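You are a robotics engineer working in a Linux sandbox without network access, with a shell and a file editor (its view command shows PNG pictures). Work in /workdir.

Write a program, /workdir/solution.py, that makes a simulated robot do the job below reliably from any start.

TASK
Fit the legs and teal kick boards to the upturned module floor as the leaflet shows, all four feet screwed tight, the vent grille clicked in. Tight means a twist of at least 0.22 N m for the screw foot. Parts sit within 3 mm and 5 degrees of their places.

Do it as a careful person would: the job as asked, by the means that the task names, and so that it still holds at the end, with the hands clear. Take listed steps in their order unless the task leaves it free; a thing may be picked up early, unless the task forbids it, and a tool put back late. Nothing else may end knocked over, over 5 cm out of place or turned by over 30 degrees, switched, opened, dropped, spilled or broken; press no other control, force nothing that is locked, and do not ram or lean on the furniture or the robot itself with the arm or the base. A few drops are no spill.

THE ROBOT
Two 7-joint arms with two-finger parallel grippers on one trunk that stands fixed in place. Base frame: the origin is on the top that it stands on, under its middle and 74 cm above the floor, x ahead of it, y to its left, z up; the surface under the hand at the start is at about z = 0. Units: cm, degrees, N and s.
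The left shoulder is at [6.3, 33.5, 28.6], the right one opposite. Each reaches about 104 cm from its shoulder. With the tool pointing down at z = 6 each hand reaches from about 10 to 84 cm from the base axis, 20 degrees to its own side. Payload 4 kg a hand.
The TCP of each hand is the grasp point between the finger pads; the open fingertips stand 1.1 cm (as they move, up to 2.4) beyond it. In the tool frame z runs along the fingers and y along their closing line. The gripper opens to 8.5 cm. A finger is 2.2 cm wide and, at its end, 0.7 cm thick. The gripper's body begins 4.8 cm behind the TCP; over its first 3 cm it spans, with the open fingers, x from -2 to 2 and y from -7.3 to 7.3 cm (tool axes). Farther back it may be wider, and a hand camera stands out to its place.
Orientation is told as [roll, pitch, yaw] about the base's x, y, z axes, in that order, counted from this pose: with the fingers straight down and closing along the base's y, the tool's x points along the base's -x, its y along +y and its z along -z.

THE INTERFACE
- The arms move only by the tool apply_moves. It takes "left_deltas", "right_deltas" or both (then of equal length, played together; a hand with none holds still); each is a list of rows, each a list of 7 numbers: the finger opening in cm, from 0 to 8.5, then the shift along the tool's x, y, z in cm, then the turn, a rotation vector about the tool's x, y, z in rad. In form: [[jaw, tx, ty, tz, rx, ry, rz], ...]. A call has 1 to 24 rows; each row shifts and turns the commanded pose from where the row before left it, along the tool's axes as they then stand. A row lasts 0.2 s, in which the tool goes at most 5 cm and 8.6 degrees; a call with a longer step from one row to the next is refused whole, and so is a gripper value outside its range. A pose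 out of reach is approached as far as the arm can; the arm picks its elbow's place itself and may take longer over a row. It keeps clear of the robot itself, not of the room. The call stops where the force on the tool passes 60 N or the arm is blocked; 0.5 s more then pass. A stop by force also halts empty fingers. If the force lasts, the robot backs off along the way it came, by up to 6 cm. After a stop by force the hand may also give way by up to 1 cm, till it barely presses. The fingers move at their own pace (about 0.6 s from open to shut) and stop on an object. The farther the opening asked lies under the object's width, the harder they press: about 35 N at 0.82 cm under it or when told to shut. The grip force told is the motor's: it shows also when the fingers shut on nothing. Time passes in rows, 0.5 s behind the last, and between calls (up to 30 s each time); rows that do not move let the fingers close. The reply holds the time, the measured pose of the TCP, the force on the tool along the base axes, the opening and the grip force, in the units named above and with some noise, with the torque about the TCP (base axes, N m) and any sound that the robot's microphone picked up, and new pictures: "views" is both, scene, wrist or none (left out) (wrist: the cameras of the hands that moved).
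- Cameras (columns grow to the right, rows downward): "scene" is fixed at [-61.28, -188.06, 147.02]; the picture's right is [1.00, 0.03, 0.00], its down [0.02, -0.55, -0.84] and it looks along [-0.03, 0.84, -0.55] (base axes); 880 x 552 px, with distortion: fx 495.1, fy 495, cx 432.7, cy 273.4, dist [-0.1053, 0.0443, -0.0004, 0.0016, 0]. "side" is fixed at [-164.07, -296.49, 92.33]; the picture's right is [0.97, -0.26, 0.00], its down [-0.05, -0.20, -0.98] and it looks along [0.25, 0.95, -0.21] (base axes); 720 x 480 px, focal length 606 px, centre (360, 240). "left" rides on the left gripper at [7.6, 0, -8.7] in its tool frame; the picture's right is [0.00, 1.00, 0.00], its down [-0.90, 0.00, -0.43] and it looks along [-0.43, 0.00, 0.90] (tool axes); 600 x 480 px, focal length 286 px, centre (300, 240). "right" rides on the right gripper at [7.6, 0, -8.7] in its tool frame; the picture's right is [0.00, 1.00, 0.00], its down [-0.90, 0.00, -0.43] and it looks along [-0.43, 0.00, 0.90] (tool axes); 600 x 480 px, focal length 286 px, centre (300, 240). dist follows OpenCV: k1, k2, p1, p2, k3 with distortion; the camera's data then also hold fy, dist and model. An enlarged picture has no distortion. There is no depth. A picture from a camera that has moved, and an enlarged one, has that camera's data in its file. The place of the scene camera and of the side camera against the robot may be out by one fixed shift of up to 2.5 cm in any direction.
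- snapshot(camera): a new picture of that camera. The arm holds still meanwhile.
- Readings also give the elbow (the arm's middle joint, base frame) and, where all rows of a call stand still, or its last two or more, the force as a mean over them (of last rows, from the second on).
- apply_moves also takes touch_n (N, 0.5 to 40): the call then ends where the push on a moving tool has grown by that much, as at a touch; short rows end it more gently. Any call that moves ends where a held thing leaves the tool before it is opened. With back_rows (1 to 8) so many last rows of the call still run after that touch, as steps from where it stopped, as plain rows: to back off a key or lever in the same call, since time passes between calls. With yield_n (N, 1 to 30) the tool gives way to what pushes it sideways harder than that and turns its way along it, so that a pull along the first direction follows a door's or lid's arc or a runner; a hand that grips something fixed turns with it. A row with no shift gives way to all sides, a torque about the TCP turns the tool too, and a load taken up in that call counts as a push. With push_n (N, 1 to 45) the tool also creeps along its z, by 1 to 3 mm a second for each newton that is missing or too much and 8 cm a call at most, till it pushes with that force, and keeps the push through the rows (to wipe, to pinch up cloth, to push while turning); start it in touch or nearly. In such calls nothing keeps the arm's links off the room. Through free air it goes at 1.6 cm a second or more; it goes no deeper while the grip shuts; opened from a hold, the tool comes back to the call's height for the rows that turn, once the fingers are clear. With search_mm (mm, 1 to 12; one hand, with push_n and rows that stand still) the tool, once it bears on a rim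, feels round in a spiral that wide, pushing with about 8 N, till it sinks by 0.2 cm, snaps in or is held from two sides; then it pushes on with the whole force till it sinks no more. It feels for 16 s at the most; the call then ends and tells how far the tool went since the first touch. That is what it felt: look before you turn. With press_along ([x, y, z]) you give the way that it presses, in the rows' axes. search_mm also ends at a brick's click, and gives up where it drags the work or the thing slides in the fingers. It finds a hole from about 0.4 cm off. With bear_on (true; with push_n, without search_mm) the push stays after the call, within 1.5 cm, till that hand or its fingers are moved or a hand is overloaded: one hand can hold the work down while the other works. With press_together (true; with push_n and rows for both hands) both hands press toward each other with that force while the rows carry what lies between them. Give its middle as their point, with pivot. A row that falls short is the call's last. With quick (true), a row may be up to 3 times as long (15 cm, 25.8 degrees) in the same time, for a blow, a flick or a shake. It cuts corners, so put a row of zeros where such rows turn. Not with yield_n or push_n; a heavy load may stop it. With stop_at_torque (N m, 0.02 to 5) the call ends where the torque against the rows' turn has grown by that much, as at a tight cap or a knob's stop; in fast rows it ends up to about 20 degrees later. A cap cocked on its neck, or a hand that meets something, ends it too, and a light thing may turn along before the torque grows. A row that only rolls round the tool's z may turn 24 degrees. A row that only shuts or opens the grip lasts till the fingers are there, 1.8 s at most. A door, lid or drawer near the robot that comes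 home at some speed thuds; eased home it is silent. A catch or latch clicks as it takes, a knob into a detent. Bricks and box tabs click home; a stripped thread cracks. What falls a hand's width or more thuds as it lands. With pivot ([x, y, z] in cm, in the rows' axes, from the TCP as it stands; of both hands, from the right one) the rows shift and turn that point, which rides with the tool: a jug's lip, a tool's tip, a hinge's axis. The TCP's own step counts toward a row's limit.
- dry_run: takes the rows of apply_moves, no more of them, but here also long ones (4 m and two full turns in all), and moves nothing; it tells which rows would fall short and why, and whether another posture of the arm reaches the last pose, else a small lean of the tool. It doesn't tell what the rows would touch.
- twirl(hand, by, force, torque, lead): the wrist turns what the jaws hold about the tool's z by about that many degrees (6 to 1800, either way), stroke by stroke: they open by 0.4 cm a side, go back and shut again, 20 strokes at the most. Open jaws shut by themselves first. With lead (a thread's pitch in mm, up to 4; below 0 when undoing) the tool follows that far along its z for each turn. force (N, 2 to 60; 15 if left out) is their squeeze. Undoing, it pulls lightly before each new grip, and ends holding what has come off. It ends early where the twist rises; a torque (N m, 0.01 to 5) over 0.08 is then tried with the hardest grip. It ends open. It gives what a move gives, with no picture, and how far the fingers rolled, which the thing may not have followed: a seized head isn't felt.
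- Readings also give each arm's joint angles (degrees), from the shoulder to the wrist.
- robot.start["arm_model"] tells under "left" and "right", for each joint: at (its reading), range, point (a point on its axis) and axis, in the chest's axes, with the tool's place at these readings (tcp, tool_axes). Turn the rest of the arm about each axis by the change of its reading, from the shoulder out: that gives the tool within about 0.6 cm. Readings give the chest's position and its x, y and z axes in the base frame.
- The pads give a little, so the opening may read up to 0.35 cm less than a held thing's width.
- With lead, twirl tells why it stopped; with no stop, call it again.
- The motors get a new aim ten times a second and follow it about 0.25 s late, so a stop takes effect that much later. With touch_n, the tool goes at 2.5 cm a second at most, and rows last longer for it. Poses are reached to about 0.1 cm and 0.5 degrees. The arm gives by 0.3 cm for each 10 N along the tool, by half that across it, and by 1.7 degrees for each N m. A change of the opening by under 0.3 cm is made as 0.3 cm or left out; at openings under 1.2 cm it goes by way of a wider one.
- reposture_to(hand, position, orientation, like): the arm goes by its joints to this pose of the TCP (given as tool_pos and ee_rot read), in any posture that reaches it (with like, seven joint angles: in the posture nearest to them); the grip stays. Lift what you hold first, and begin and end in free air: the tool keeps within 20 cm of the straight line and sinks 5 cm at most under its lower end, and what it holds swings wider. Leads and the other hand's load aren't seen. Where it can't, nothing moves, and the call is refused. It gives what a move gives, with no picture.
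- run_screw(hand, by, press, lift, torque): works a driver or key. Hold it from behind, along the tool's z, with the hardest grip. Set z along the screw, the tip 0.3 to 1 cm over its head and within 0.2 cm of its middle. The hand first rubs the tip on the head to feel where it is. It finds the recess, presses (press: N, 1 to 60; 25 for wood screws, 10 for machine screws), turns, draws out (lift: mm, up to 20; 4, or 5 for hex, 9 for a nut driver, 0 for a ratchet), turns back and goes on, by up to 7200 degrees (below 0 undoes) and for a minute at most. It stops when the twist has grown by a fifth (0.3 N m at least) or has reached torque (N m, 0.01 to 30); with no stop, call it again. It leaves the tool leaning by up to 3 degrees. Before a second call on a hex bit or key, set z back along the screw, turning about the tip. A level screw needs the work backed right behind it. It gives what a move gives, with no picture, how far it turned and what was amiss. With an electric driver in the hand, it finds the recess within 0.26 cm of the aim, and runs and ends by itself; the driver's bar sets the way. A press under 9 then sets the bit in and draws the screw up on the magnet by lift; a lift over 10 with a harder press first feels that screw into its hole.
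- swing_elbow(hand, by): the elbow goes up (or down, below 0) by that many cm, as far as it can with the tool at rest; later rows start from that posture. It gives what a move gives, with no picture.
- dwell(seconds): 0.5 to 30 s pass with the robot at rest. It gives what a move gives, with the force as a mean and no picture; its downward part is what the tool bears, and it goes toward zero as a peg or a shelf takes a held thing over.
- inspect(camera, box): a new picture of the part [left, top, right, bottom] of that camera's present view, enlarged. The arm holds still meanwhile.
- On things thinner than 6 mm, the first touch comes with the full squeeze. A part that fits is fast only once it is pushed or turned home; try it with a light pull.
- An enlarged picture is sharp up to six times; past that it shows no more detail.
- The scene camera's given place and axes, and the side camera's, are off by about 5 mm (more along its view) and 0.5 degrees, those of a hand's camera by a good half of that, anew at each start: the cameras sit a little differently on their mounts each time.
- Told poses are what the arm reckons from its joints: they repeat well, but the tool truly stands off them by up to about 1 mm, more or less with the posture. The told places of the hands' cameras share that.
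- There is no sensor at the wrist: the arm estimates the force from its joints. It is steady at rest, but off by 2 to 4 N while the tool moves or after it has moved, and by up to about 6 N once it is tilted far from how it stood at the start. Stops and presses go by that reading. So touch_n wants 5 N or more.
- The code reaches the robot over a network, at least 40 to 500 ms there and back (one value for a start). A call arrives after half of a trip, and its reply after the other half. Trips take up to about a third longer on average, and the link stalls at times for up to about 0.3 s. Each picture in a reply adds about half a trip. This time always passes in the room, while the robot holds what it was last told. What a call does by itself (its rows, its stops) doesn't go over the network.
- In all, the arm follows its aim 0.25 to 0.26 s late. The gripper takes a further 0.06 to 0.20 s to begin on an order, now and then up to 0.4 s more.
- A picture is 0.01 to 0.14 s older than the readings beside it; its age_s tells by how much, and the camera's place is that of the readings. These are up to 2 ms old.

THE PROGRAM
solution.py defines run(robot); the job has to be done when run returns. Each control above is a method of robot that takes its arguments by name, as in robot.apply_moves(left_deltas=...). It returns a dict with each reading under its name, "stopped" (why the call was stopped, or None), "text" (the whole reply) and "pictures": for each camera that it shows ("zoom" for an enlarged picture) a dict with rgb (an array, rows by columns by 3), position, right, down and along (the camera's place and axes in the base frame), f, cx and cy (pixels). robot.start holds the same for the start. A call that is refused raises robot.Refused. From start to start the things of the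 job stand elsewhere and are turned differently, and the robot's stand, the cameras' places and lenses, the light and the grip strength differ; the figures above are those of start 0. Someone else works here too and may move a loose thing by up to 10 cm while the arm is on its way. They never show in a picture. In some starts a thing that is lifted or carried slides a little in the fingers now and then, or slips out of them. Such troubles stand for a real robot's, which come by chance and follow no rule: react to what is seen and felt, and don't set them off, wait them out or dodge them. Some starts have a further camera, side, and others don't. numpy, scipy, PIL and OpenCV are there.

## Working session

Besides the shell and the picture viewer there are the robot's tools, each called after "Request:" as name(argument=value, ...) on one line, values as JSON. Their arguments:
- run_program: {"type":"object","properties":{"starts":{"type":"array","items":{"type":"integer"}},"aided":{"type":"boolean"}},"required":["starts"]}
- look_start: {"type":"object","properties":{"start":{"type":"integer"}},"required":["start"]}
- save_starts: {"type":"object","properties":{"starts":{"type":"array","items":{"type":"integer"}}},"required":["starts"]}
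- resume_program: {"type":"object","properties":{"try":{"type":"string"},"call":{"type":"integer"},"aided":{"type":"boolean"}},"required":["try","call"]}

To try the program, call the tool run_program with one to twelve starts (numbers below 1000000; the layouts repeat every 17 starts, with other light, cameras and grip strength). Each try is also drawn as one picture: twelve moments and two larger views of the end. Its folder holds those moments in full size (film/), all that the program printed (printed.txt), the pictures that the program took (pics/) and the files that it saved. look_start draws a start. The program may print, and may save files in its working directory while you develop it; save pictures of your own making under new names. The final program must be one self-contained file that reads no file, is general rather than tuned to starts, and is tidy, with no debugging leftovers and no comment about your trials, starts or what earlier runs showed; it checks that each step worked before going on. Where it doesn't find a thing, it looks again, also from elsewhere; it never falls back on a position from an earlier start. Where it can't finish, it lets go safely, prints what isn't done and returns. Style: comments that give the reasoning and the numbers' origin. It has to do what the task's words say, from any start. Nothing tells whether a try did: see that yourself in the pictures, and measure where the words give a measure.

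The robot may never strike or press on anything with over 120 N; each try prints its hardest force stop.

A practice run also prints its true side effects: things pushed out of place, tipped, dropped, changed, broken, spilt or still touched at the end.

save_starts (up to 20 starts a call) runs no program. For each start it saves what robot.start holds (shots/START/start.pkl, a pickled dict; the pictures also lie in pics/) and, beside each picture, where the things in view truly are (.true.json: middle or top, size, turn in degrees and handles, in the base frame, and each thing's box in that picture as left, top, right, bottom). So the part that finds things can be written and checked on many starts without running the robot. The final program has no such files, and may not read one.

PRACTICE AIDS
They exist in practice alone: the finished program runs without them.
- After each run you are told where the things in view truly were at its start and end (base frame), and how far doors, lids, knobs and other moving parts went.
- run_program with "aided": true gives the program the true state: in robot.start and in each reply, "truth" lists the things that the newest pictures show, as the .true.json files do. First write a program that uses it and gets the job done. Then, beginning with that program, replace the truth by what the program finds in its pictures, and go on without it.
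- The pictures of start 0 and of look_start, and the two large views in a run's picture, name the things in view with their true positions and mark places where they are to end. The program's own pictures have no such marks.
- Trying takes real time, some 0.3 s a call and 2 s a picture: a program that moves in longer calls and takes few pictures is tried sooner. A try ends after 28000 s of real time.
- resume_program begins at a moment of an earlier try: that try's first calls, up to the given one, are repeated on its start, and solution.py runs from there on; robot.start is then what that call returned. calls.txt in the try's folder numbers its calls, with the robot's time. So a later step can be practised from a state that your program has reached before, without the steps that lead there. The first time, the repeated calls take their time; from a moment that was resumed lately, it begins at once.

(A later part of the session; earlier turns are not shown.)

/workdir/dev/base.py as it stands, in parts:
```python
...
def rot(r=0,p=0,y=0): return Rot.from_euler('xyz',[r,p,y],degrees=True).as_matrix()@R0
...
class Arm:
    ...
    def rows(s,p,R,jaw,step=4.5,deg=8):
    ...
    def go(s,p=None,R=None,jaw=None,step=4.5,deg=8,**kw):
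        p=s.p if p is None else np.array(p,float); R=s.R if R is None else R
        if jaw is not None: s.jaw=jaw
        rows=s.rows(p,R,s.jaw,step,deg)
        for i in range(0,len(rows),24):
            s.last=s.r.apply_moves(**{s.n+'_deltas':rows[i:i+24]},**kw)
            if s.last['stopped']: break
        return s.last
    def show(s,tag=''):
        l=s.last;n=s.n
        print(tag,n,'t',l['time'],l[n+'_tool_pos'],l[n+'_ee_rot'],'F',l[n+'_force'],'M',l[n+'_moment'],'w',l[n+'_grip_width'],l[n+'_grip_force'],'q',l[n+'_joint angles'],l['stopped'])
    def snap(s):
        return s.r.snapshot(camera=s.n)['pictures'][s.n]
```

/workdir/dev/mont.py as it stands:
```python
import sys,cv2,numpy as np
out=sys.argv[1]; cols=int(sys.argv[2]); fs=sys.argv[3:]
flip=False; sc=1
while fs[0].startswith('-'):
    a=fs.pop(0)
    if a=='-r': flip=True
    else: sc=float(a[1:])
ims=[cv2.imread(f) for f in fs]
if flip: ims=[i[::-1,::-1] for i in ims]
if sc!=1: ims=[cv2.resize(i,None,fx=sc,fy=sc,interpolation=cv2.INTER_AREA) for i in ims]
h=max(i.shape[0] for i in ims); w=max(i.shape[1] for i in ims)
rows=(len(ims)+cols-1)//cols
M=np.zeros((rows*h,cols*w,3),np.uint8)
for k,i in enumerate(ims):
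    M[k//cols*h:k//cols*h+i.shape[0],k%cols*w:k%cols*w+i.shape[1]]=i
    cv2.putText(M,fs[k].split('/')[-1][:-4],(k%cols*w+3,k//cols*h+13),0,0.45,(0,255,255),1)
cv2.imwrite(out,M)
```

Request:
look_start(start=15)

```text
time: 0.0
left_tool_pos: [53.55, -8.94, 25.22]
left_ee_rot: [0.0, 0.0, 0.0]
left_force: [0.0, 0.0, 0.0]
left_moment: [0.0, 0.0, 0.0]
left_grip_width: 8.53
left_grip_force: 0.1
left_joint angles: [36.3, 50.5, -15.9, 39.6, 12.2, 91.0, 133.6]
left_elbow: [32.4, 14.31, 55.51]
right_tool_pos: [20.79, -78.15, 25.42]
right_ee_rot: [0.0, 0.0, 0.0]
right_force: [0.0, 0.0, 0.0]
right_moment: [0.0, 0.0, 0.0]
right_grip_width: 8.53
right_grip_force: 0.1
right_joint angles: [-55.1, 26.0, 26.0, 84.8, -11.7, 71.9, -97.6]
right_elbow: [16.2, -48.7, 66.3]
chest position: [-0.01, -0.0, 28.56]
chest axes: [[1.0, -0.0004, 0.0], [0.0004, 1.0, 0.0], [0.0, 0.0, 1.0]]
pictures: runs/005_start15/pics/000_scene.png, runs/005_start15/pics/000_right.png, runs/005_start15/pics/000_left.png, runs/005_start15/pics/000_side.png
```

```bash
cd /workdir/runs/004_start0/pics; ls *.png; python3 /workdir/dev/mont.py /workdir/pics/m1.png 3 -r -0.8 003_zoom.png 004_zoom.png 005_zoom.png 006_zoom.png 007_zoom.png 008_zoom.png;  python3 /workdir/dev/mont.py /workdir/pics/m2.png 2 01[0-9]_right.png ../../005_start15/pics/000_scene.png ../../005_start15/pics/000_left.png
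```

```text
000_left.png
000_right.png
000_scene.png
000_side.png
002_left.png
003_zoom.png
004_zoom.png
005_zoom.png
006_zoom.png
007_zoom.png
009_zoom.png
011_right.png
014_right.png[ WARN:0@0.086] global loadsave.cpp:275 findDecoder imread_('008_zoom.png'): can't open/read file: check file path/integrity
Traceback (most recent call last):
  File "/workdir/dev/mont.py", line 9, in <module>
    if flip: ims=[i[::-1,::-1] for i in ims]
                  ~^^^^^^^^^^^
TypeError: 'NoneType' object is not subscriptable
```

View /workdir/pics/m1.png

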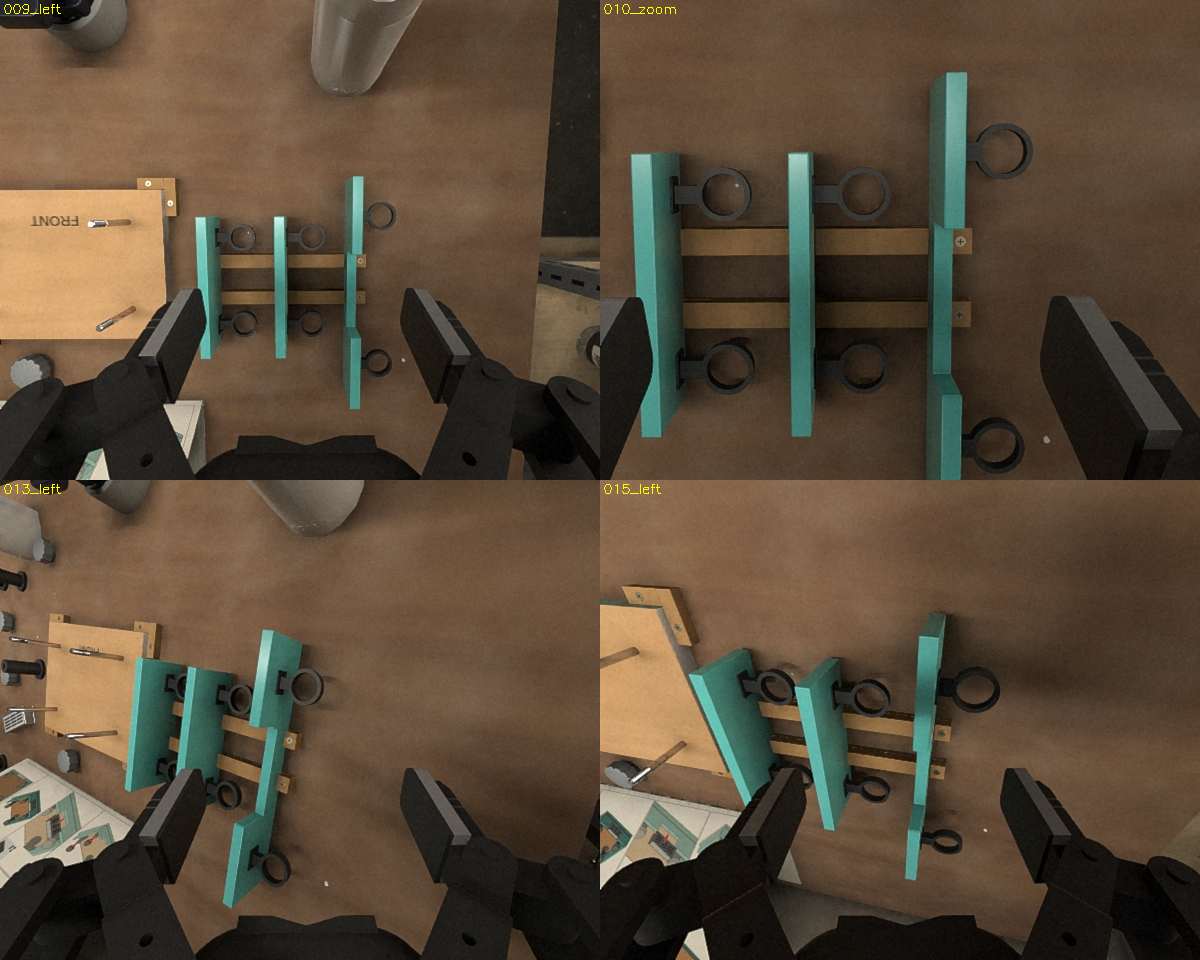

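View /workdir/pics/m2.png

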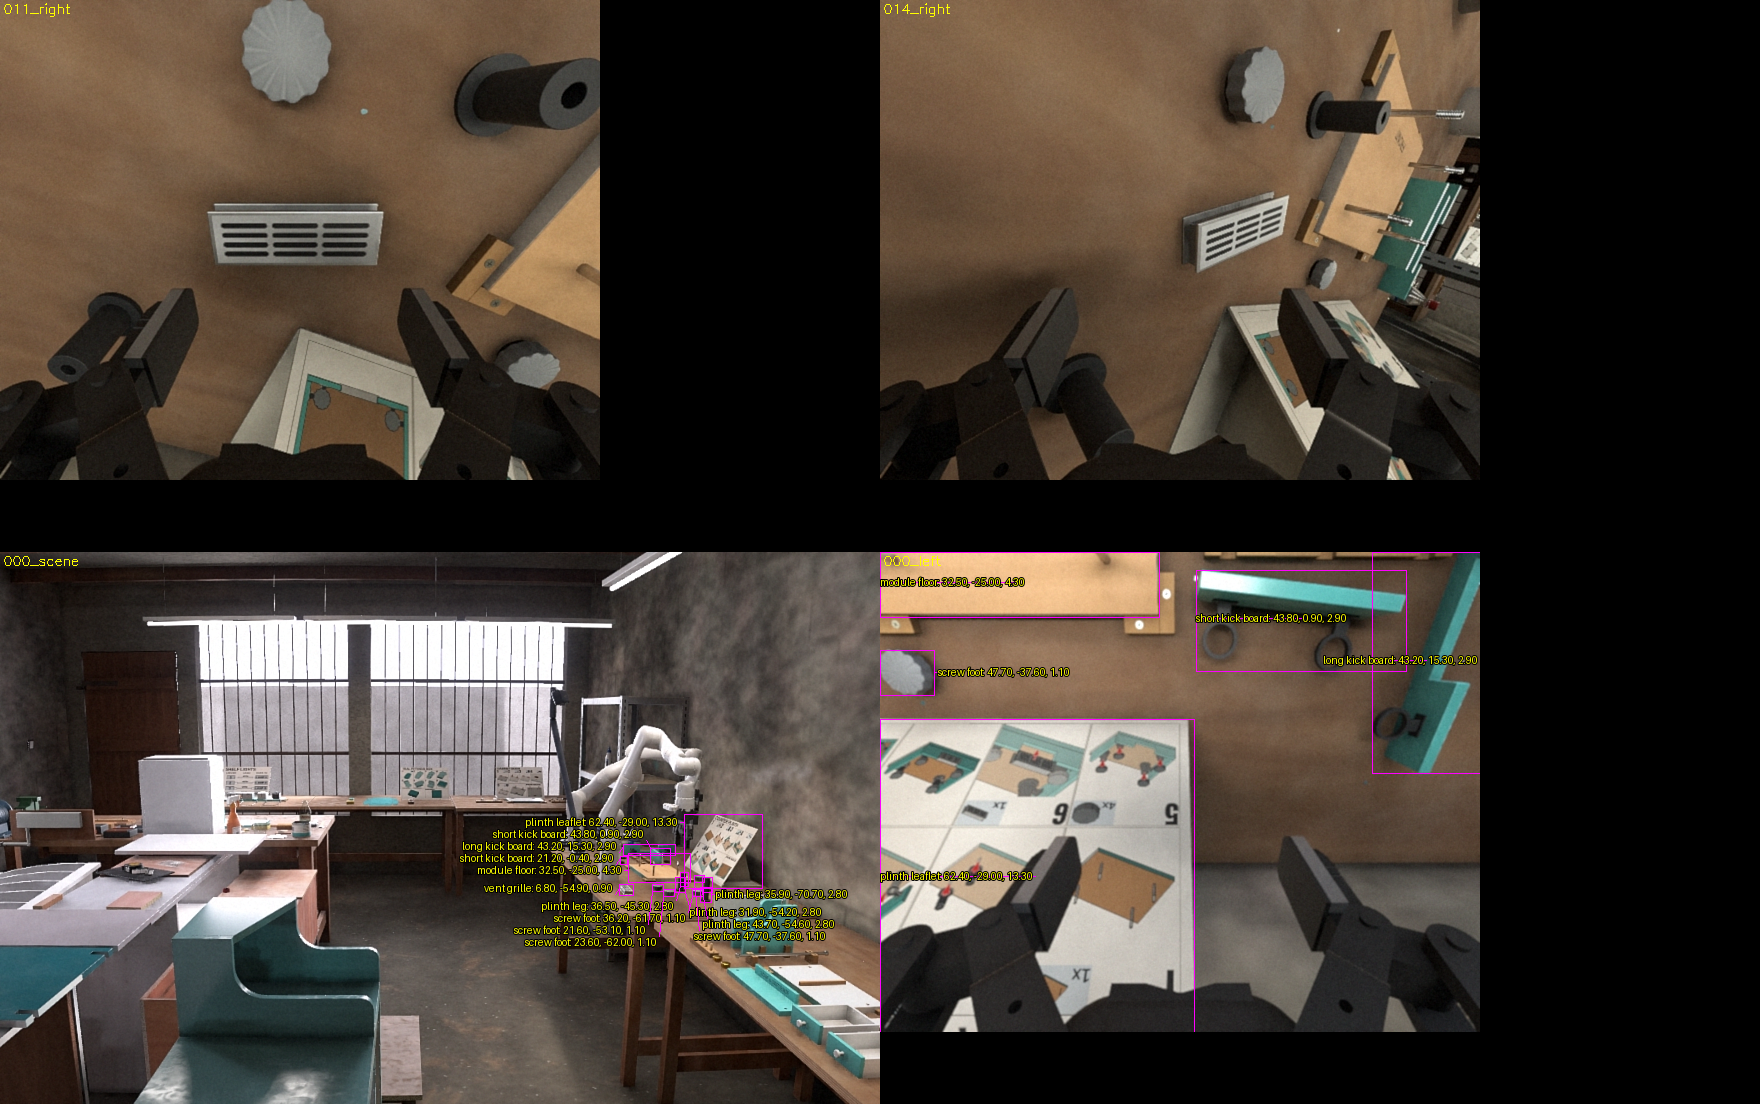

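```bash
cd /workdir/runs/004_start0/pics; python3 /workdir/dev/mont.py /workdir/pics/m1.png 3 -r -0.9 00[3-9]_zoom.png
```

```text
(no output)
```

View /workdir/pics/m1.png

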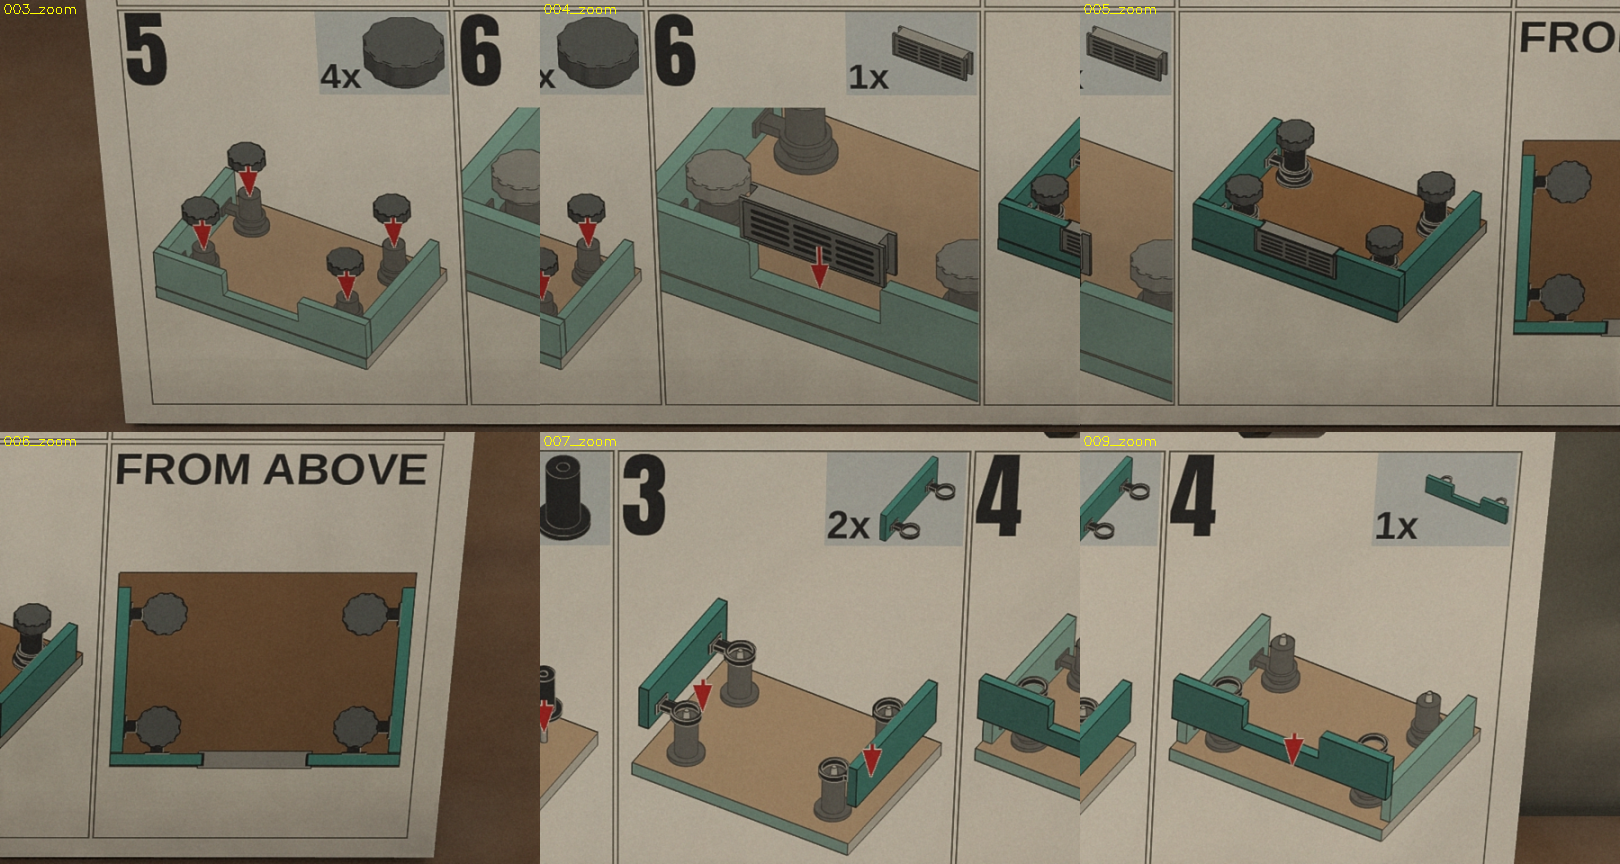

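```bash
cd /workdir; python3 dev/mont.py pics/m1.png 5 -0.55 $(for s in 1 2 3 4 5 6 7 8 9 10 11 12 13 14 15 16; do echo shots/$s/pics/000_right.png; done) shots/{4,6,8,12}/pics/000_left.png; python3 -c "
import pickle
for s in range(17):
    d=pickle.load(open(f'shots/{s}/start.pkl','rb'))
    print(s,[ (d['pictures'][c]['f'],d['pictures'][c]['cx'],d['pictures'][c]['cy'],d['pictures'][c].get('dist'),d['pictures'][c]['rgb'].shape) for c in ('left','right')], d['arm_model']['left']['point'][0], d['arm_model']['right']['point'][0])
"
```

```text
0 [(285.8, 300.0, 240.0, None, (480, 600, 3)), (285.8, 300.0, 240.0, None, (480, 600, 3))] [6.0, 33.0, -12.83] [6.0, -33.0, -12.83]
1 [(285.8, 300.0, 240.0, None, (480, 600, 3)), (285.8, 300.0, 240.0, None, (480, 600, 3))] [6.0, 33.0, -12.83] [6.0, -33.0, -12.83]
2 [(285.8, 300.0, 240.0, None, (480, 600, 3)), (285.8, 300.0, 240.0, None, (480, 600, 3))] [6.0, 33.0, -12.83] [6.0, -33.0, -12.83]
3 [(285.8, 300.0, 240.0, None, (480, 600, 3)), (285.8, 300.0, 240.0, None, (480, 600, 3))] [6.0, 33.0, -12.83] [6.0, -33.0, -12.83]
4 [(285.8, 300.0, 240.0, None, (480, 600, 3)), (285.8, 300.0, 240.0, None, (480, 600, 3))] [6.0, 33.0, -12.83] [6.0, -33.0, -12.83]
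5 [(285.8, 300.0, 240.0, None, (480, 600, 3)), (285.8, 300.0, 240.0, None, (480, 600, 3))] [6.0, 33.0, -12.83] [6.0, -33.0, -12.83]
6 [(285.8, 300.0, 240.0, None, (480, 600, 3)), (285.8, 300.0, 240.0, None, (480, 600, 3))] [6.0, 33.0, -12.83] [6.0, -33.0, -12.83]
7 [(285.8, 300.0, 240.0, None, (480, 600, 3)), (285.8, 300.0, 240.0, None, (480, 600, 3))] [6.0, 33.0, -12.83] [6.0, -33.0, -12.83]
8 [(285.8, 300.0, 240.0, None, (480, 600, 3)), (285.8, 300.0, 240.0, None, (480, 600, 3))] [6.0, 33.0, -12.83] [6.0, -33.0, -12.83]
9 [(285.8, 300.0, 240.0, None, (480, 600, 3)), (285.8, 300.0, 240.0, None, (480, 600, 3))] [6.0, 33.0, -12.83] [6.0, -33.0, -12.83]
10 [(285.8, 300.0, 240.0, None, (480, 600, 3)), (285.8, 300.0, 240.0, None, (480, 600, 3))] [6.0, 33.0, -12.83] [6.0, -33.0, -12.83]
11 [(285.8, 300.0, 240.0, None, (480, 600, 3)), (285.8, 300.0, 240.0, None, (480, 600, 3))] [6.0, 33.0, -12.83] [6.0, -33.0, -12.83]
12 [(285.8, 300.0, 240.0, None, (480, 600, 3)), (285.8, 300.0, 240.0, None, (480, 600, 3))] [6.0, 33.0, -12.83] [6.0, -33.0, -12.83]
13 [(285.8, 300.0, 240.0, None, (480, 600, 3)), (285.8, 300.0, 240.0, None, (480, 600, 3))] [6.0, 33.0, -12.83] [6.0, -33.0, -12.83]
14 [(285.8, 300.0, 240.0, None, (480, 600, 3)), (285.8, 300.0, 240.0, None, (480, 600, 3))] [6.0, 33.0, -12.83] [6.0, -33.0, -12.83]
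15 [(285.8, 300.0, 240.0, None, (480, 600, 3)), (285.8, 300.0, 240.0, None, (480, 600, 3))] [6.0, 33.0, -12.83] [6.0, -33.0, -12.83]
16 [(285.8, 300.0, 240.0, None, (480, 600, 3)), (285.8, 300.0, 240.0, None, (480, 600, 3))] [6.0, 33.0, -12.83] [6.0, -33.0, -12.83]
```

View /workdir/pics/m1.png

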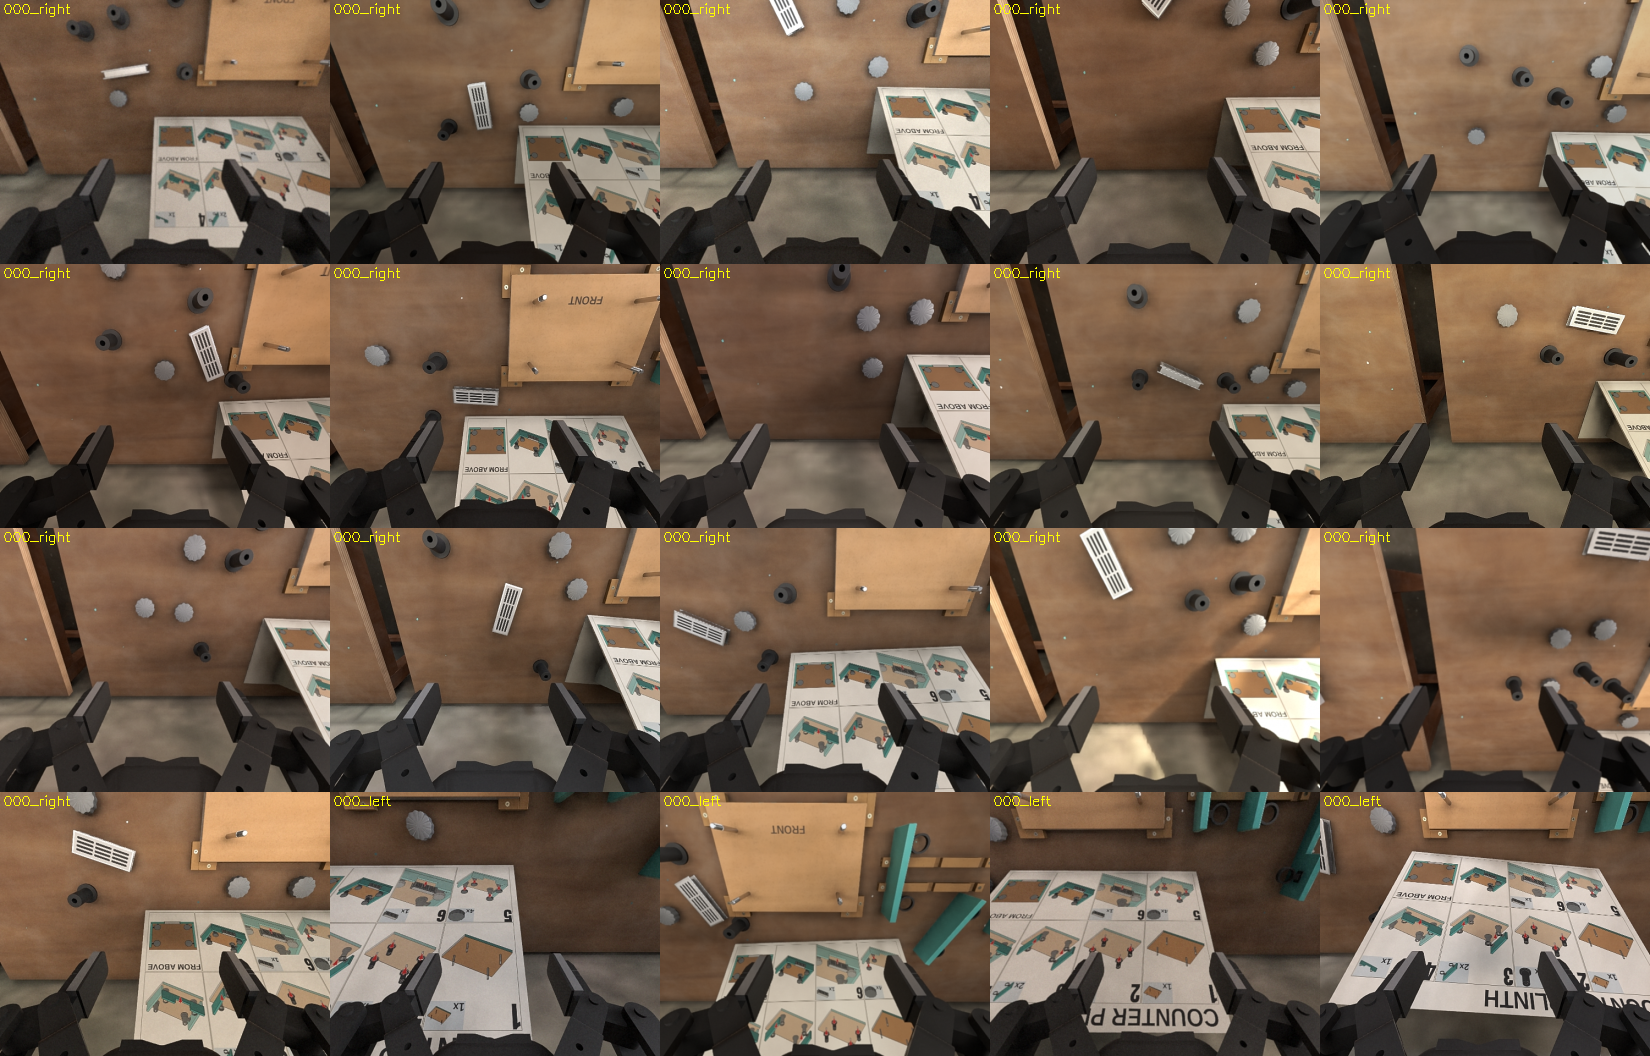

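```bash
cd /workdir; cat > dev/kin0.py <<'E'
import pickle,numpy as np,sys
sys.path.insert(0,'dev')
from base import *
np.set_printoptions(precision=3,suppress=True,linewidth=150)
def fk(m,q):
    R=np.eye(3);t=np.zeros(3);pts=[];axs=[]
    for a,p,d in zip(np.array(m['axis']),np.array(m['point']),np.radians(np.array(q)-m['at'])):
        pts.append(R@p+t);axs.append(R@a)
        Ri=Rot.from_rotvec(a/np.linalg.norm(a)*d).as_matrix()
        t=t+R@(p-Ri@p);R=R@Ri
    return R@m['tcp']+t,R@np.array(m['tool_axes']).T,np.array(pts),np.array(axs)
if __name__=='__main__':
  for s in range(17):
    d=pickle.load(open(f'shots/{s}/start.pkl','rb'))
    for h in('left','right'):
        if s==0:
            p,R,pts,axs=fk(d['arm_model'][h],np.zeros(7)); print(h,p,'\n',R,'\n',np.c_[pts,axs])
        m=d['arm_model'][h]; pc=d['pictures'][h]
        R=np.array(m['tool_axes']).T
        if s<6: print(s,h,R.T@(pc['position']-(np.array(m['tcp'])+d['chest position'])),R.T@(pc['position']-d[h+'_tool_pos']),R.T@pc['along'],R.T@pc['right'],d['chest position'])
E
python3 dev/kin0.py
cat dev/base.py > solution.py; cat >> solution.py <<'E'
import time
def run(robot):
    L=Arm(robot,'left');Rr=Arm(robot,'right')
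    t=time.time()
    r=L.go([35,38,30],rot(0,0,-90)); L.show()
    for i in range(4):
        L.last=robot.apply_moves(left_deltas=[[8.5,0,0,0,0,0,0]]); L.show('zero')
    r=robot.dry_run(right_deltas=Rr.rows(np.array([6,-20,3.]),rot(0,0,90),8.5,50,90)); print(r)
    r=robot.dry_run(right_deltas=Rr.rows(np.array([30,-5,20.]),rot(0,0,90),8.5,50,90)); print(r)
    r=robot.dry_run(left_deltas=L.rows(np.array([6,-20,3.]),rot(0,0,-130),8.5,50,90)); print(r)
    print('real',time.time()-t)
    Rr.last=robot.reposture_to(hand='right',position=[32,-5,25],orientation=[0,0,90]); print(Rr.last['text']); print('real',time.time()-t)
    for p,o in [([32,-5,25],(0,20,90)),([32,-5,20],(0,20,180)),([32,-5,20],(0,20,270)),([28,-15,14],(0,0,180)),([28,-15,14],(0,0,90)),([34,-12,12],(0,-20,130)),([33,-30,12],(0,0,130)),([33,-30,12],(0,20,220)),([40,-33,10],(0,0,205)),([40,-33,10],(0,-25,115)),([26,10,16],(0,0,180)),([34,14,16],(0,0,90))]:
        if p[1]>5: L.go([35,55,40]) 
        Rr.go(p,rot(*o)); Rr.show(); Rr.snap()
    print('real',time.time()-t)
    Rr.go([32,-30,25],rot(0,0,120))
    for p,o in [([34,27,22],(0,20,-90)),([34,27,20],(0,20,-180)),([34,27,20],(0,20,-270)),([36,20,14],(0,-15,-270)),([36,36,14],(0,-15,-270)),([32,30,14],(0,-10,-180)),([32,-5,20],(0,20,-180)),([32,-5,20],(0,20,-90))]:
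        L.go(p,rot(*o)); L.show(); L.snap()
    for w in (6,4.3,2.6,1.2,0):
        L.go(jaw=w); L.go(); L.show(); L.snap()
    print('real',time.time()-t)
E
```

```text
left [  5.989  32.875 104.468] 
 [[-1. -0. -0.]
 [ 0. -1. -0.]
 [-0. -0.  1.]] 
 [[  6.     33.    -12.83    0.      0.     -1.   ]
 [  5.999  33.542   0.      0.      1.      0.   ]
 [  5.994  34.177  21.035  -0.      0.      1.   ]
 [  5.992  33.54   42.08    0.      1.     -0.   ]
 [  5.994  32.897  62.926  -0.     -0.      1.   ]
 [  5.997  32.879  73.518   0.      1.      0.   ]
 [  5.995  32.87   90.258  -0.     -0.      1.   ]]
0 left [ 7.667 -0.049 -8.622] [ 7.637 -0.009 -8.622] [-0.43  -0.001  0.903] [0.    1.    0.001] [0.02, 0.01, 28.59]
right [  6.009 -32.868 104.466] 
 [[-1. -0.  0.]
 [ 0. -1.  0.]
 [ 0.  0.  1.]] 
 [[  6.    -33.    -12.83    0.      0.      1.   ]
 [  5.996 -33.536   0.      0.      1.      0.   ]
 [  6.003 -34.173  21.044  -0.     -0.     -1.   ]
 [  6.004 -33.532  42.079   0.      1.      0.   ]
 [  6.004 -32.898  62.923  -0.     -0.     -1.   ]
 [  6.007 -32.887  73.516   0.      1.     -0.   ]
 [  6.006 -32.866  90.256  -0.     -0.     -1.   ]]
0 right [ 7.671 -0.154 -8.649] [ 7.641 -0.124 -8.659] [-0.431 -0.001  0.903] [-0.     1.     0.001] [0.02, 0.01, 28.59]
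1 left [ 7.639 -0.017 -8.591] [ 7.649  0.013 -8.601] [-0.429  0.001  0.903] [-0.001  1.    -0.001] [0.0, -0.01, 28.59]
1 right [ 7.744 -0.076 -8.646] [ 7.724 -0.056 -8.666] [-0.429  0.001  0.903] [-0.     1.    -0.001] [0.0, -0.01, 28.59]
2 left [ 7.614 -0.02  -8.615] [ 7.624  0.01  -8.605] [-0.43   0.     0.903] [-0.001  1.    -0.001] [0.01, 0.01, 28.57]
2 right [ 7.74  -0.106 -8.68 ] [ 7.71  -0.076 -8.68 ] [-0.43   0.     0.903] [-0.001  1.    -0.001] [0.01, 0.01, 28.57]
3 left [ 7.651  0.004 -8.638] [ 7.641  0.014 -8.658] [-0.431  0.001  0.903] [ 0.     1.    -0.001] [0.02, 0.0, 28.59]
3 right [ 7.739  0.042 -8.671] [ 7.699  0.082 -8.691] [-0.431  0.     0.902] [-0.     1.    -0.001] [0.02, 0.0, 28.59]
4 left [ 7.657 -0.036 -8.624] [ 7.657 -0.006 -8.634] [-0.43  -0.     0.903] [-0.  1. -0.] [0.0, 0.01, 28.59]
4 right [ 7.748 -0.05  -8.651] [ 7.738 -0.02  -8.652] [-0.431 -0.     0.903] [-0.001  1.    -0.   ] [0.0, 0.01, 28.59]
5 left [ 7.67   0.046 -8.61 ] [ 7.65   0.026 -8.61 ] [-0.431  0.001  0.902] [ 0.002  1.    -0.   ] [0.02, -0.03, 28.58]
5 right [ 7.766  0.094 -8.644] [ 7.726  0.084 -8.664] [-0.431  0.001  0.902] [ 0.002  1.    -0.001] [0.02, -0.03, 28.58]
```

Request:
run_program(starts=[0], aided=true)

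```text
start 0: the program ran to its end; ended at 95 s after 67 calls; force stops 0; side effects: none; picture: runs/006_start0/film.png
truly, at the start (base frame, cm): plinth leg middle [14.7, -36.0, 2.8], turned 165.0 degrees; plinth leg middle [14.7, -45.3, 2.8], turned -38.0 degrees; plinth leg middle [57.4, -43.3, 2.8], turned -99.0 degrees; plinth leg middle [32.2, -26.2, 2.8], turned -107.0 degrees; short kick board middle [34.5, 18.0, 3.4], turned 0.0 degrees; short kick board middle [34.5, 27.0, 3.4], turned 0.0 degrees; long kick board middle [35.5, 35.8, 3.4], turned 0.0 degrees; screw foot middle [35.3, -37.6, 1.1], turned 139.0 degrees; screw foot middle [23.7, -40.9, 1.1], turned -39.0 degrees; screw foot middle [47.3, -10.5, 1.1], turned -102.0 degrees; vent grille middle [44.4, -33.1, 0.9], turned 115.0 degrees; plinth leaflet middle [61.9, -8.2, 13.3], turned -90.0 degrees; module floor middle [32.5, -5.0, 4.3], turned -90.0 degrees
truly, at the end (base frame, cm): plinth leg middle [14.7, -36.0, 2.8], turned 165.0 degrees; plinth leg middle [14.7, -45.3, 2.8], turned -38.0 degrees; plinth leg middle [57.4, -43.3, 2.8], turned -99.0 degrees; plinth leg middle [32.2, -26.2, 2.8], turned -107.0 degrees; short kick board middle [34.5, 18.0, 3.4], turned 0.0 degrees; short kick board middle [34.5, 27.0, 3.4], turned 0.0 degrees; long kick board middle [35.5, 35.8, 3.4], turned 0.0 degrees; screw foot middle [9.7, -23.7, 1.1], turned -124.0 degrees; screw foot middle [35.3, -37.6, 1.1], turned 139.0 degrees; screw foot middle [23.7, -40.9, 1.1], turned -39.0 degrees; screw foot middle [47.3, -10.5, 1.1], turned -102.0 degrees; vent grille middle [44.4, -33.1, 0.9], turned 115.0 degrees; module floor middle [32.5, -5.0, 4.3], turned -90.0 degrees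; plinth leaflet middle [61.9, -8.2, 13.3], turned -90.0 degrees
.3, 53.9, -78.7] None
 right t 52.4 [25.87, 9.86, 16.15] [-0.3, 0.2, -179.8] F [-0.2, -0.4, -0.4] M [0.07, 0.02, 0.03] w 8.51 0.2 q [31.6, 43.4, -57.4, 93.1, 39.6, 65.6, -98.7] None
 right t 58.2 [33.92, 14.12, 16.03] [-0.1, 0.2, 90.3] F [-1.4, -0.8, -0.8] M [0.02, -0.42, 0.09] w 8.51 0.1 q [42.5, 43.6, -31.7, 76.3, 23.4, 66.7, -166.1] None
real 34.10466170310974
 left t 64.1 [33.93, 26.95, 21.99] [0.0, 20.0, -89.9] F [-0.3, -0.1, 1.2] M [-0.15, -0.06, -0.18] w 8.51 0.1 q [-20.9, 60.9, -107.6, 115.3, 52.8, 111.5, 169.5] None
 left t 66.3 [33.89, 26.91, 21.64] [-0.1, 19.7, -106.3] F [-0.7, -0.9, 1.1] M [0.27, -0.09, -0.13] w 8.51 0.1 q [-17.5, 66.5, -115.2, 120.1, 55.2, 117.6, 175.5] None
 left t 68.0 [33.75, 26.91, 21.54] [0.4, 19.9, -107.0] F [-0.4, -0.2, 0.4] M [0.2, -0.08, -0.02] w 8.51 0.0 q [-17.3, 66.3, -115.4, 120.9, 55.4, 117.3, 175.4] None
 left t 69.8 [33.71, 26.86, 21.47] [0.4, 19.9, -107.4] F [-0.9, 0.7, 0.8] M [0.08, -0.13, -0.1] w 8.51 0.1 q [-17.1, 66.3, -115.4, 121.1, 55.4, 117.3, 175.5] None
 left t 71.5 [33.6, 26.82, 21.35] [0.4, 19.9, -107.5] F [-0.5, 0.8, 0.9] M [0.02, -0.04, -0.08] w 8.51 0.0 q [-17.0, 66.3, -115.3, 121.4, 55.3, 117.0, 175.2] None
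 left t 73.2 [33.47, 26.84, 21.33] [0.4, 19.9, -108.0] F [-0.4, 0.4, 0.9] M [0.02, -0.03, -0.1] w 8.51 0.0 q [-16.9, 66.3, -115.5, 121.7, 55.2, 117.0, 175.4] None
 left t 75.0 [33.32, 25.6, 21.24] [0.4, 19.9, -110.5] F [0.2, 1.1, -0.5] M [-0.15, 0.09, -0.04] w 8.51 0.1 q [-14.2, 66.8, -115.6, 121.6, 55.5, 117.5, 175.2] None
 left t 78.2 [31.94, -5.06, 19.98] [-0.4, 20.2, -90.4] F [-0.3, 1.1, 0.2] M [-0.35, 0.06, -0.19] w 8.51 0.0 q [30.4, 64.6, -84.2, 72.8, 59.3, 111.9, 166.9] None
 left t 81.2 [31.96, -5.01, 20.01] [-0.4, 20.0, -90.4] F [-0.2, 1.2, 0.4] M [-0.37, 0.08, -0.19] w 6.04 0.1 q [30.2, 64.6, -84.4, 73.0, 59.3, 111.8, 166.8] None
 left t 84.3 [31.96, -5.01, 20.0] [-0.4, 20.0, -90.4] F [-0.3, 1.3, 0.3] M [-0.37, 0.06, -0.19] w 4.33 0.0 q [30.2, 64.6, -84.4, 73.0, 59.3, 111.8, 166.8] None
 left t 87.7 [31.96, -5.01, 20.0] [-0.4, 20.0, -90.4] F [-0.2, 1.1, 0.3] M [-0.34, 0.07, -0.19] w 2.62 0.1 q [30.2, 64.6, -84.4, 73.0, 59.3, 111.8, 166.8] None
 left t 90.8 [31.96, -5.01, 20.0] [-0.4, 20.0, -90.4] F [-0.2, 1.1, 0.2] M [-0.35, 0.07, -0.19] w 1.25 0.1 q [30.2, 64.6, -84.4, 73.0, 59.3, 111.8, 166.8] None
 left t 93.9 [31.96, -5.01, 19.99] [-0.4, 20.0, -90.4] F [-0.1, 1.2, 0.3] M [-0.36, 0.09, -0.18] w 0.0 25.2 q [30.2, 64.6, -84.4, 73.0, 59.3, 111.8, 166.8] None
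real 58.759363412857056
```

```bash
cd /workdir; cat $(ls -d runs/* | tail -1)/printed.txt | cut -c1-900
```

```text
 left t 3.7 [37.84, 32.1, 29.69] [0.0, -0.1, -76.2] F [0.0, 0.3, 1.2] M [-0.1, 0.05, -0.04] w 8.51 0.1 q [-41.2, 66.7, -129.1, 104.6, 53.5, 117.4, 175.3] None
zero left t 4.8 [37.85, 32.11, 29.7] [0.0, 0.0, -76.3] F [0.0, 0.1, 1.2] M [-0.09, 0.06, -0.04] w 8.51 0.1 q [-41.2, 66.7, -129.0, 104.5, 53.4, 117.5, 175.4] None
zero left t 6.0 [37.85, 32.11, 29.69] [-0.1, 0.0, -76.3] F [-0.2, 0.3, 1.2] M [-0.11, 0.04, -0.04] w 8.51 0.1 q [-41.2, 66.7, -129.0, 104.5, 53.4, 117.5, 175.4] None
zero left t 7.1 [37.85, 32.11, 29.69] [-0.1, 0.0, -76.3] F [-0.2, 0.3, 1.2] M [-0.11, 0.03, -0.05] w 8.51 0.0 q [-41.2, 66.7, -129.0, 104.5, 53.4, 117.5, 175.4] None
zero left t 8.2 [37.85, 32.11, 29.69] [-0.1, 0.0, -76.3] F [-0.1, 0.2, 1.1] M [-0.1, 0.05, -0.05] w 8.51 0.1 q [-41.2, 66.7, -129.0, 104.5, 53.4, 117.5, 175.4] None
{'stopped': None, 'text': 'right hand would fall short: row 2 (row 2: joint 4 at its end (1 is at the shoulder); short by 24.8 cm and 43.0 degrees; no clear posture reaches the last pose from here; it does with the tool turned by [-21.0, -21.0, 0.0] degrees about the base axes)', 'right hand would fall short': 'row 2 (row 2: joint 4 at its end (1 is at the shoulder); short by 24.8 cm and 43.0 degrees; no clear posture reaches the last pose from here; it does with the tool turned by [-21.0, -21.0, 0.0] degrees about the base axes)', 'truth': [{'name': 'plinth leg', 'centre': [14.7, -36.0, 2.8], 'size': [4.2, 4.2, 5.6], 'yaw': 165.0, 'tilt': 0, 'foot_top_z': [0.0, 5.6]}, {'name': 'plinth leg', 'centre': [14.7, -45.3, 2.8], 'size': [4.2, 4.2, 5.6], 'yaw': -38.0, 'tilt': 0, 'foot_top_z': [0.0, 5.6]}, {'name': 'plinth leg', 'centre': [57.4, -43.3, 2.8], 'size':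 [4.2, 4.2, 5.6], 'yaw': -99.0, 
{'stopped': None, 'text': 'every row is in reach', 'every row is in reach': '', 'truth': [{'name': 'plinth leg', 'centre': [14.7, -36.0, 2.8], 'size': [4.2, 4.2, 5.6], 'yaw': 165.0, 'tilt': 0, 'foot_top_z': [0.0, 5.6]}, {'name': 'plinth leg', 'centre': [14.7, -45.3, 2.8], 'size': [4.2, 4.2, 5.6], 'yaw': -38.0, 'tilt': 0, 'foot_top_z': [0.0, 5.6]}, {'name': 'plinth leg', 'centre': [57.4, -43.3, 2.8], 'size': [4.2, 4.2, 5.6], 'yaw': -99.0, 'tilt': 0, 'foot_top_z': [0.0, 5.6]}, {'name': 'plinth leg', 'centre': [32.2, -26.2, 2.8], 'size': [4.2, 4.2, 5.6], 'yaw': -107.0, 'tilt': 0, 'foot_top_z': [0.0, 5.6]}, {'name': 'short kick board', 'centre': [34.5, 18.0, 3.4], 'size': [17.0, 6.2, 5.8], 'yaw': 0.0, 'tilt': 0, 'foot_top_z': [0.5, 6.3]}, {'name': 'short kick board', 'centre': [34.5, 27.0, 3.4], 'size': [17.0, 6.2, 5.8], 'yaw': 0.0, 'tilt': 0, 'foot_top_z': [0.5, 6.3]}, {'name': 'long kick b
{'stopped': None, 'text': 'every row is in reach', 'every row is in reach': '', 'truth': [{'name': 'plinth leg', 'centre': [14.7, -36.0, 2.8], 'size': [4.2, 4.2, 5.6], 'yaw': 165.0, 'tilt': 0, 'foot_top_z': [0.0, 5.6]}, {'name': 'plinth leg', 'centre': [14.7, -45.3, 2.8], 'size': [4.2, 4.2, 5.6], 'yaw': -38.0, 'tilt': 0, 'foot_top_z': [0.0, 5.6]}, {'name': 'plinth leg', 'centre': [57.4, -43.3, 2.8], 'size': [4.2, 4.2, 5.6], 'yaw': -99.0, 'tilt': 0, 'foot_top_z': [0.0, 5.6]}, {'name': 'plinth leg', 'centre': [32.2, -26.2, 2.8], 'size': [4.2, 4.2, 5.6], 'yaw': -107.0, 'tilt': 0, 'foot_top_z': [0.0, 5.6]}, {'name': 'short kick board', 'centre': [34.5, 18.0, 3.4], 'size': [17.0, 6.2, 5.8], 'yaw': 0.0, 'tilt': 0, 'foot_top_z': [0.5, 6.3]}, {'name': 'short kick board', 'centre': [34.5, 27.0, 3.4], 'size': [17.0, 6.2, 5.8], 'yaw': 0.0, 'tilt': 0, 'foot_top_z': [0.5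, 6.3]}, {'name': 'long kick b
real 4.518694162368774
time: 12.5
left_tool_pos: [37.85, 32.11, 29.69]
left_ee_rot: [-0.1, 0.0, -76.3]
left_force: [-0.1, 0.1, 1.1]
left_moment: [-0.09, 0.05, -0.04]
left_grip_width: 8.51
left_grip_force: 0.1
left_joint angles: [-41.2, 66.7, -129.0, 104.5, 53.4, 117.5, 175.4]
left_elbow: [33.91, 59.5, 45.7]
right_tool_pos: [31.93, -4.97, 24.97]
right_ee_rot: [-0.1, -0.1, 90.0]
right_force: [-0.2, -0.3, -1.7]
right_moment: [-0.01, -0.12, -0.06]
right_grip_width: 8.51
right_grip_force: 0.0
right_joint angles: [48.8, 13.3, 2.2, 102.3, -0.6, 64.3, -136.4]
right_elbow: [12.81, -25.99, 69.5]
chest position: [0.02, 0.01, 28.59]
chest axes: [[1.0, 0.0, 0.0], [0.0, 1.0, 0.0], [0.0, 0.0, 1.0]]
real 5.891765594482422
 right t 14.0 [32.06, -4.99, 25.04] [-0.2, 20.0, 89.9] F [-2.2, -0.5, 0.1] M [-0.06, -0.34, 0.19] w 8.51 0.0 q [58.0, 24.8, 3.1, 88.9, 10.2, 82.9, -147.8] None
 right t 18.1 [31.96, -4.98, 20.06] [0.1, 19.7, -179.6] F [-1.7, -0.1, 1.4] M [-0.11, -0.15, 0.11] w 8.51 0.1 q [50.5, 11.9, -12.0, 119.3, 29.5, 43.4, -82.4] None
 right t 22.2 [31.98, -5.05, 19.98] [0.2, 20.0, -90.2] F [0.6, -1.3, 0.9] M [0.04, 0.01, 0.05] w 8.51 0.1 q [-17.5, 23.2, -66.3, 119.7, 12.1, 36.4, 36.6] None
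 right t 26.3 [27.96, -15.02, 13.99] [-0.1, -0.1, 179.9] F [0.3, -0.8, 1.1] M [0.07, 0.0, 0.14] w 8.51 0.0 q [14.6, 14.8, -29.0, 128.8, 11.2, 38.8, -51.7] None
 right t 30.2 [27.94, -14.92, 13.98] [-0.2, -0.2, 90.1] F [0.5, -1.2, 0.8] M [0.2, -0.02, -0.01] w 8.51 0.1 q [32.2, 12.6, -8.2, 129.5, 2.9, 37.8, -132.4] None
 right t 33.0 [34.02, -12.08, 12.05] [0.4, -20.0, 129.4] F [0.6, -1.6, 0.7] M [0.15, -0.03, -0.01] w 8.51 0.0 q [-6.4, 31.5, -36.6, 116.4, -1.8, 42.4, -75.8] None
 right t 35.5 [32.95, -30.07, 11.95] [0.0, -0.4, 130.4] F [-0.5, -0.3, 0.5] M [-0.1, -0.01, 0.11] w 8.51 0.2 q [-16.9, 16.4, -27.0, 132.6, 12.8, 33.6, -69.4] None
 right t 40.5 [33.24, -29.93, 12.06] [-1.7, 17.7, -151.5] F [-0.9, 0.1, -0.8] M [-0.03, -0.1, -0.05] w 8.51 0.1 q [-66.1, 38.1, -86.5, 145.1, 71.7, 33.6, -47.3] None
 right t 42.7 [40.05, -32.98, 9.95] [-0.3, -0.1, -155.1] F [-1.2, -1.7, 1.2] M [0.14, -0.28, -0.07] w 8.51 0.1 q [-47.0, 48.1, -73.3, 121.5, 56.9, 57.9, -33.3] None
 right t 46.7 [40.01, -33.06, 10.0] [0.2, -24.5, 114.6] F [-0.7, 0.1, -0.6] M [0.07, -0.18, -0.08] w 8.51 0.1 q [-53.0, 48.8, -57.8, 110.2, 22.3, 53.9, -78.7] None
 right t 52.4 [25.87, 9.86, 16.15] [-0.3, 0.2, -179.8] F [-0.2, -0.4, -0.4] M [0.07, 0.02, 0.03] w 8.51 0.2 q [31.6, 43.4, -57.4, 93.1, 39.6, 65.6, -98.7] None
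 right t 58.2 [33.92, 14.12, 16.03] [-0.1, 0.2, 90.3] F [-1.4, -0.8, -0.8] M [0.02, -0.42, 0.09] w 8.51 0.1 q [42.5, 43.6, -31.7, 76.3, 23.4, 66.7, -166.1] None
real 34.10466170310974
 left t 64.1 [33.93, 26.95, 21.99] [0.0, 20.0, -89.9] F [-0.3, -0.1, 1.2] M [-0.15, -0.06, -0.18] w 8.51 0.1 q [-20.9, 60.9, -107.6, 115.3, 52.8, 111.5, 169.5] None
 left t 66.3 [33.89, 26.91, 21.64] [-0.1, 19.7, -106.3] F [-0.7, -0.9, 1.1] M [0.27, -0.09, -0.13] w 8.51 0.1 q [-17.5, 66.5, -115.2, 120.1, 55.2, 117.6, 175.5] None
 left t 68.0 [33.75, 26.91, 21.54] [0.4, 19.9, -107.0] F [-0.4, -0.2, 0.4] M [0.2, -0.08, -0.02] w 8.51 0.0 q [-17.3, 66.3, -115.4, 120.9, 55.4, 117.3, 175.4] None
 left t 69.8 [33.71, 26.86, 21.47] [0.4, 19.9, -107.4] F [-0.9, 0.7, 0.8] M [0.08, -0.13, -0.1] w 8.51 0.1 q [-17.1, 66.3, -115.4, 121.1, 55.4, 117.3, 175.5] None
 left t 71.5 [33.6, 26.82, 21.35] [0.4, 19.9, -107.5] F [-0.5, 0.8, 0.9] M [0.02, -0.04, -0.08] w 8.51 0.0 q [-17.0, 66.3, -115.3, 121.4, 55.3, 117.0, 175.2] None
 left t 73.2 [33.47, 26.84, 21.33] [0.4, 19.9, -108.0] F [-0.4, 0.4, 0.9] M [0.02, -0.03, -0.1] w 8.51 0.0 q [-16.9, 66.3, -115.5, 121.7, 55.2, 117.0, 175.4] None
 left t 75.0 [33.32, 25.6, 21.24] [0.4, 19.9, -110.5] F [0.2, 1.1, -0.5] M [-0.15, 0.09, -0.04] w 8.51 0.1 q [-14.2, 66.8, -115.6, 121.6, 55.5, 117.5, 175.2] None
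 left t 78.2 [31.94, -5.06, 19.98] [-0.4, 20.2, -90.4] F [-0.3, 1.1, 0.2] M [-0.35, 0.06, -0.19] w 8.51 0.0 q [30.4, 64.6, -84.2, 72.8, 59.3, 111.9, 166.9] None
 left t 81.2 [31.96, -5.01, 20.01] [-0.4, 20.0, -90.4] F [-0.2, 1.2, 0.4] M [-0.37, 0.08, -0.19] w 6.04 0.1 q [30.2, 64.6, -84.4, 73.0, 59.3, 111.8, 166.8] None
 left t 84.3 [31.96, -5.01, 20.0] [-0.4, 20.0, -90.4] F [-0.3, 1.3, 0.3] M [-0.37, 0.06, -0.19] w 4.33 0.0 q [30.2, 64.6, -84.4, 73.0, 59.3, 111.8, 166.8] None
 left t 87.7 [31.96, -5.01, 20.0] [-0.4, 20.0, -90.4] F [-0.2, 1.1, 0.3] M [-0.34, 0.07, -0.19] w 2.62 0.1 q [30.2, 64.6, -84.4, 73.0, 59.3, 111.8, 166.8] None
 left t 90.8 [31.96, -5.01, 20.0] [-0.4, 20.0, -90.4] F [-0.2, 1.1, 0.2] M [-0.35, 0.07, -0.19] w 1.25 0.1 q [30.2, 64.6, -84.4, 73.0, 59.3, 111.8, 166.8] None
 left t 93.9 [31.96, -5.01, 19.99] [-0.4, 20.0, -90.4] F [-0.1, 1.2, 0.3] M [-0.36, 0.09, -0.18] w 0.0 25.2 q [30.2, 64.6, -84.4, 73.0, 59.3, 111.8, 166.8] None
real 58.759363412857056
```

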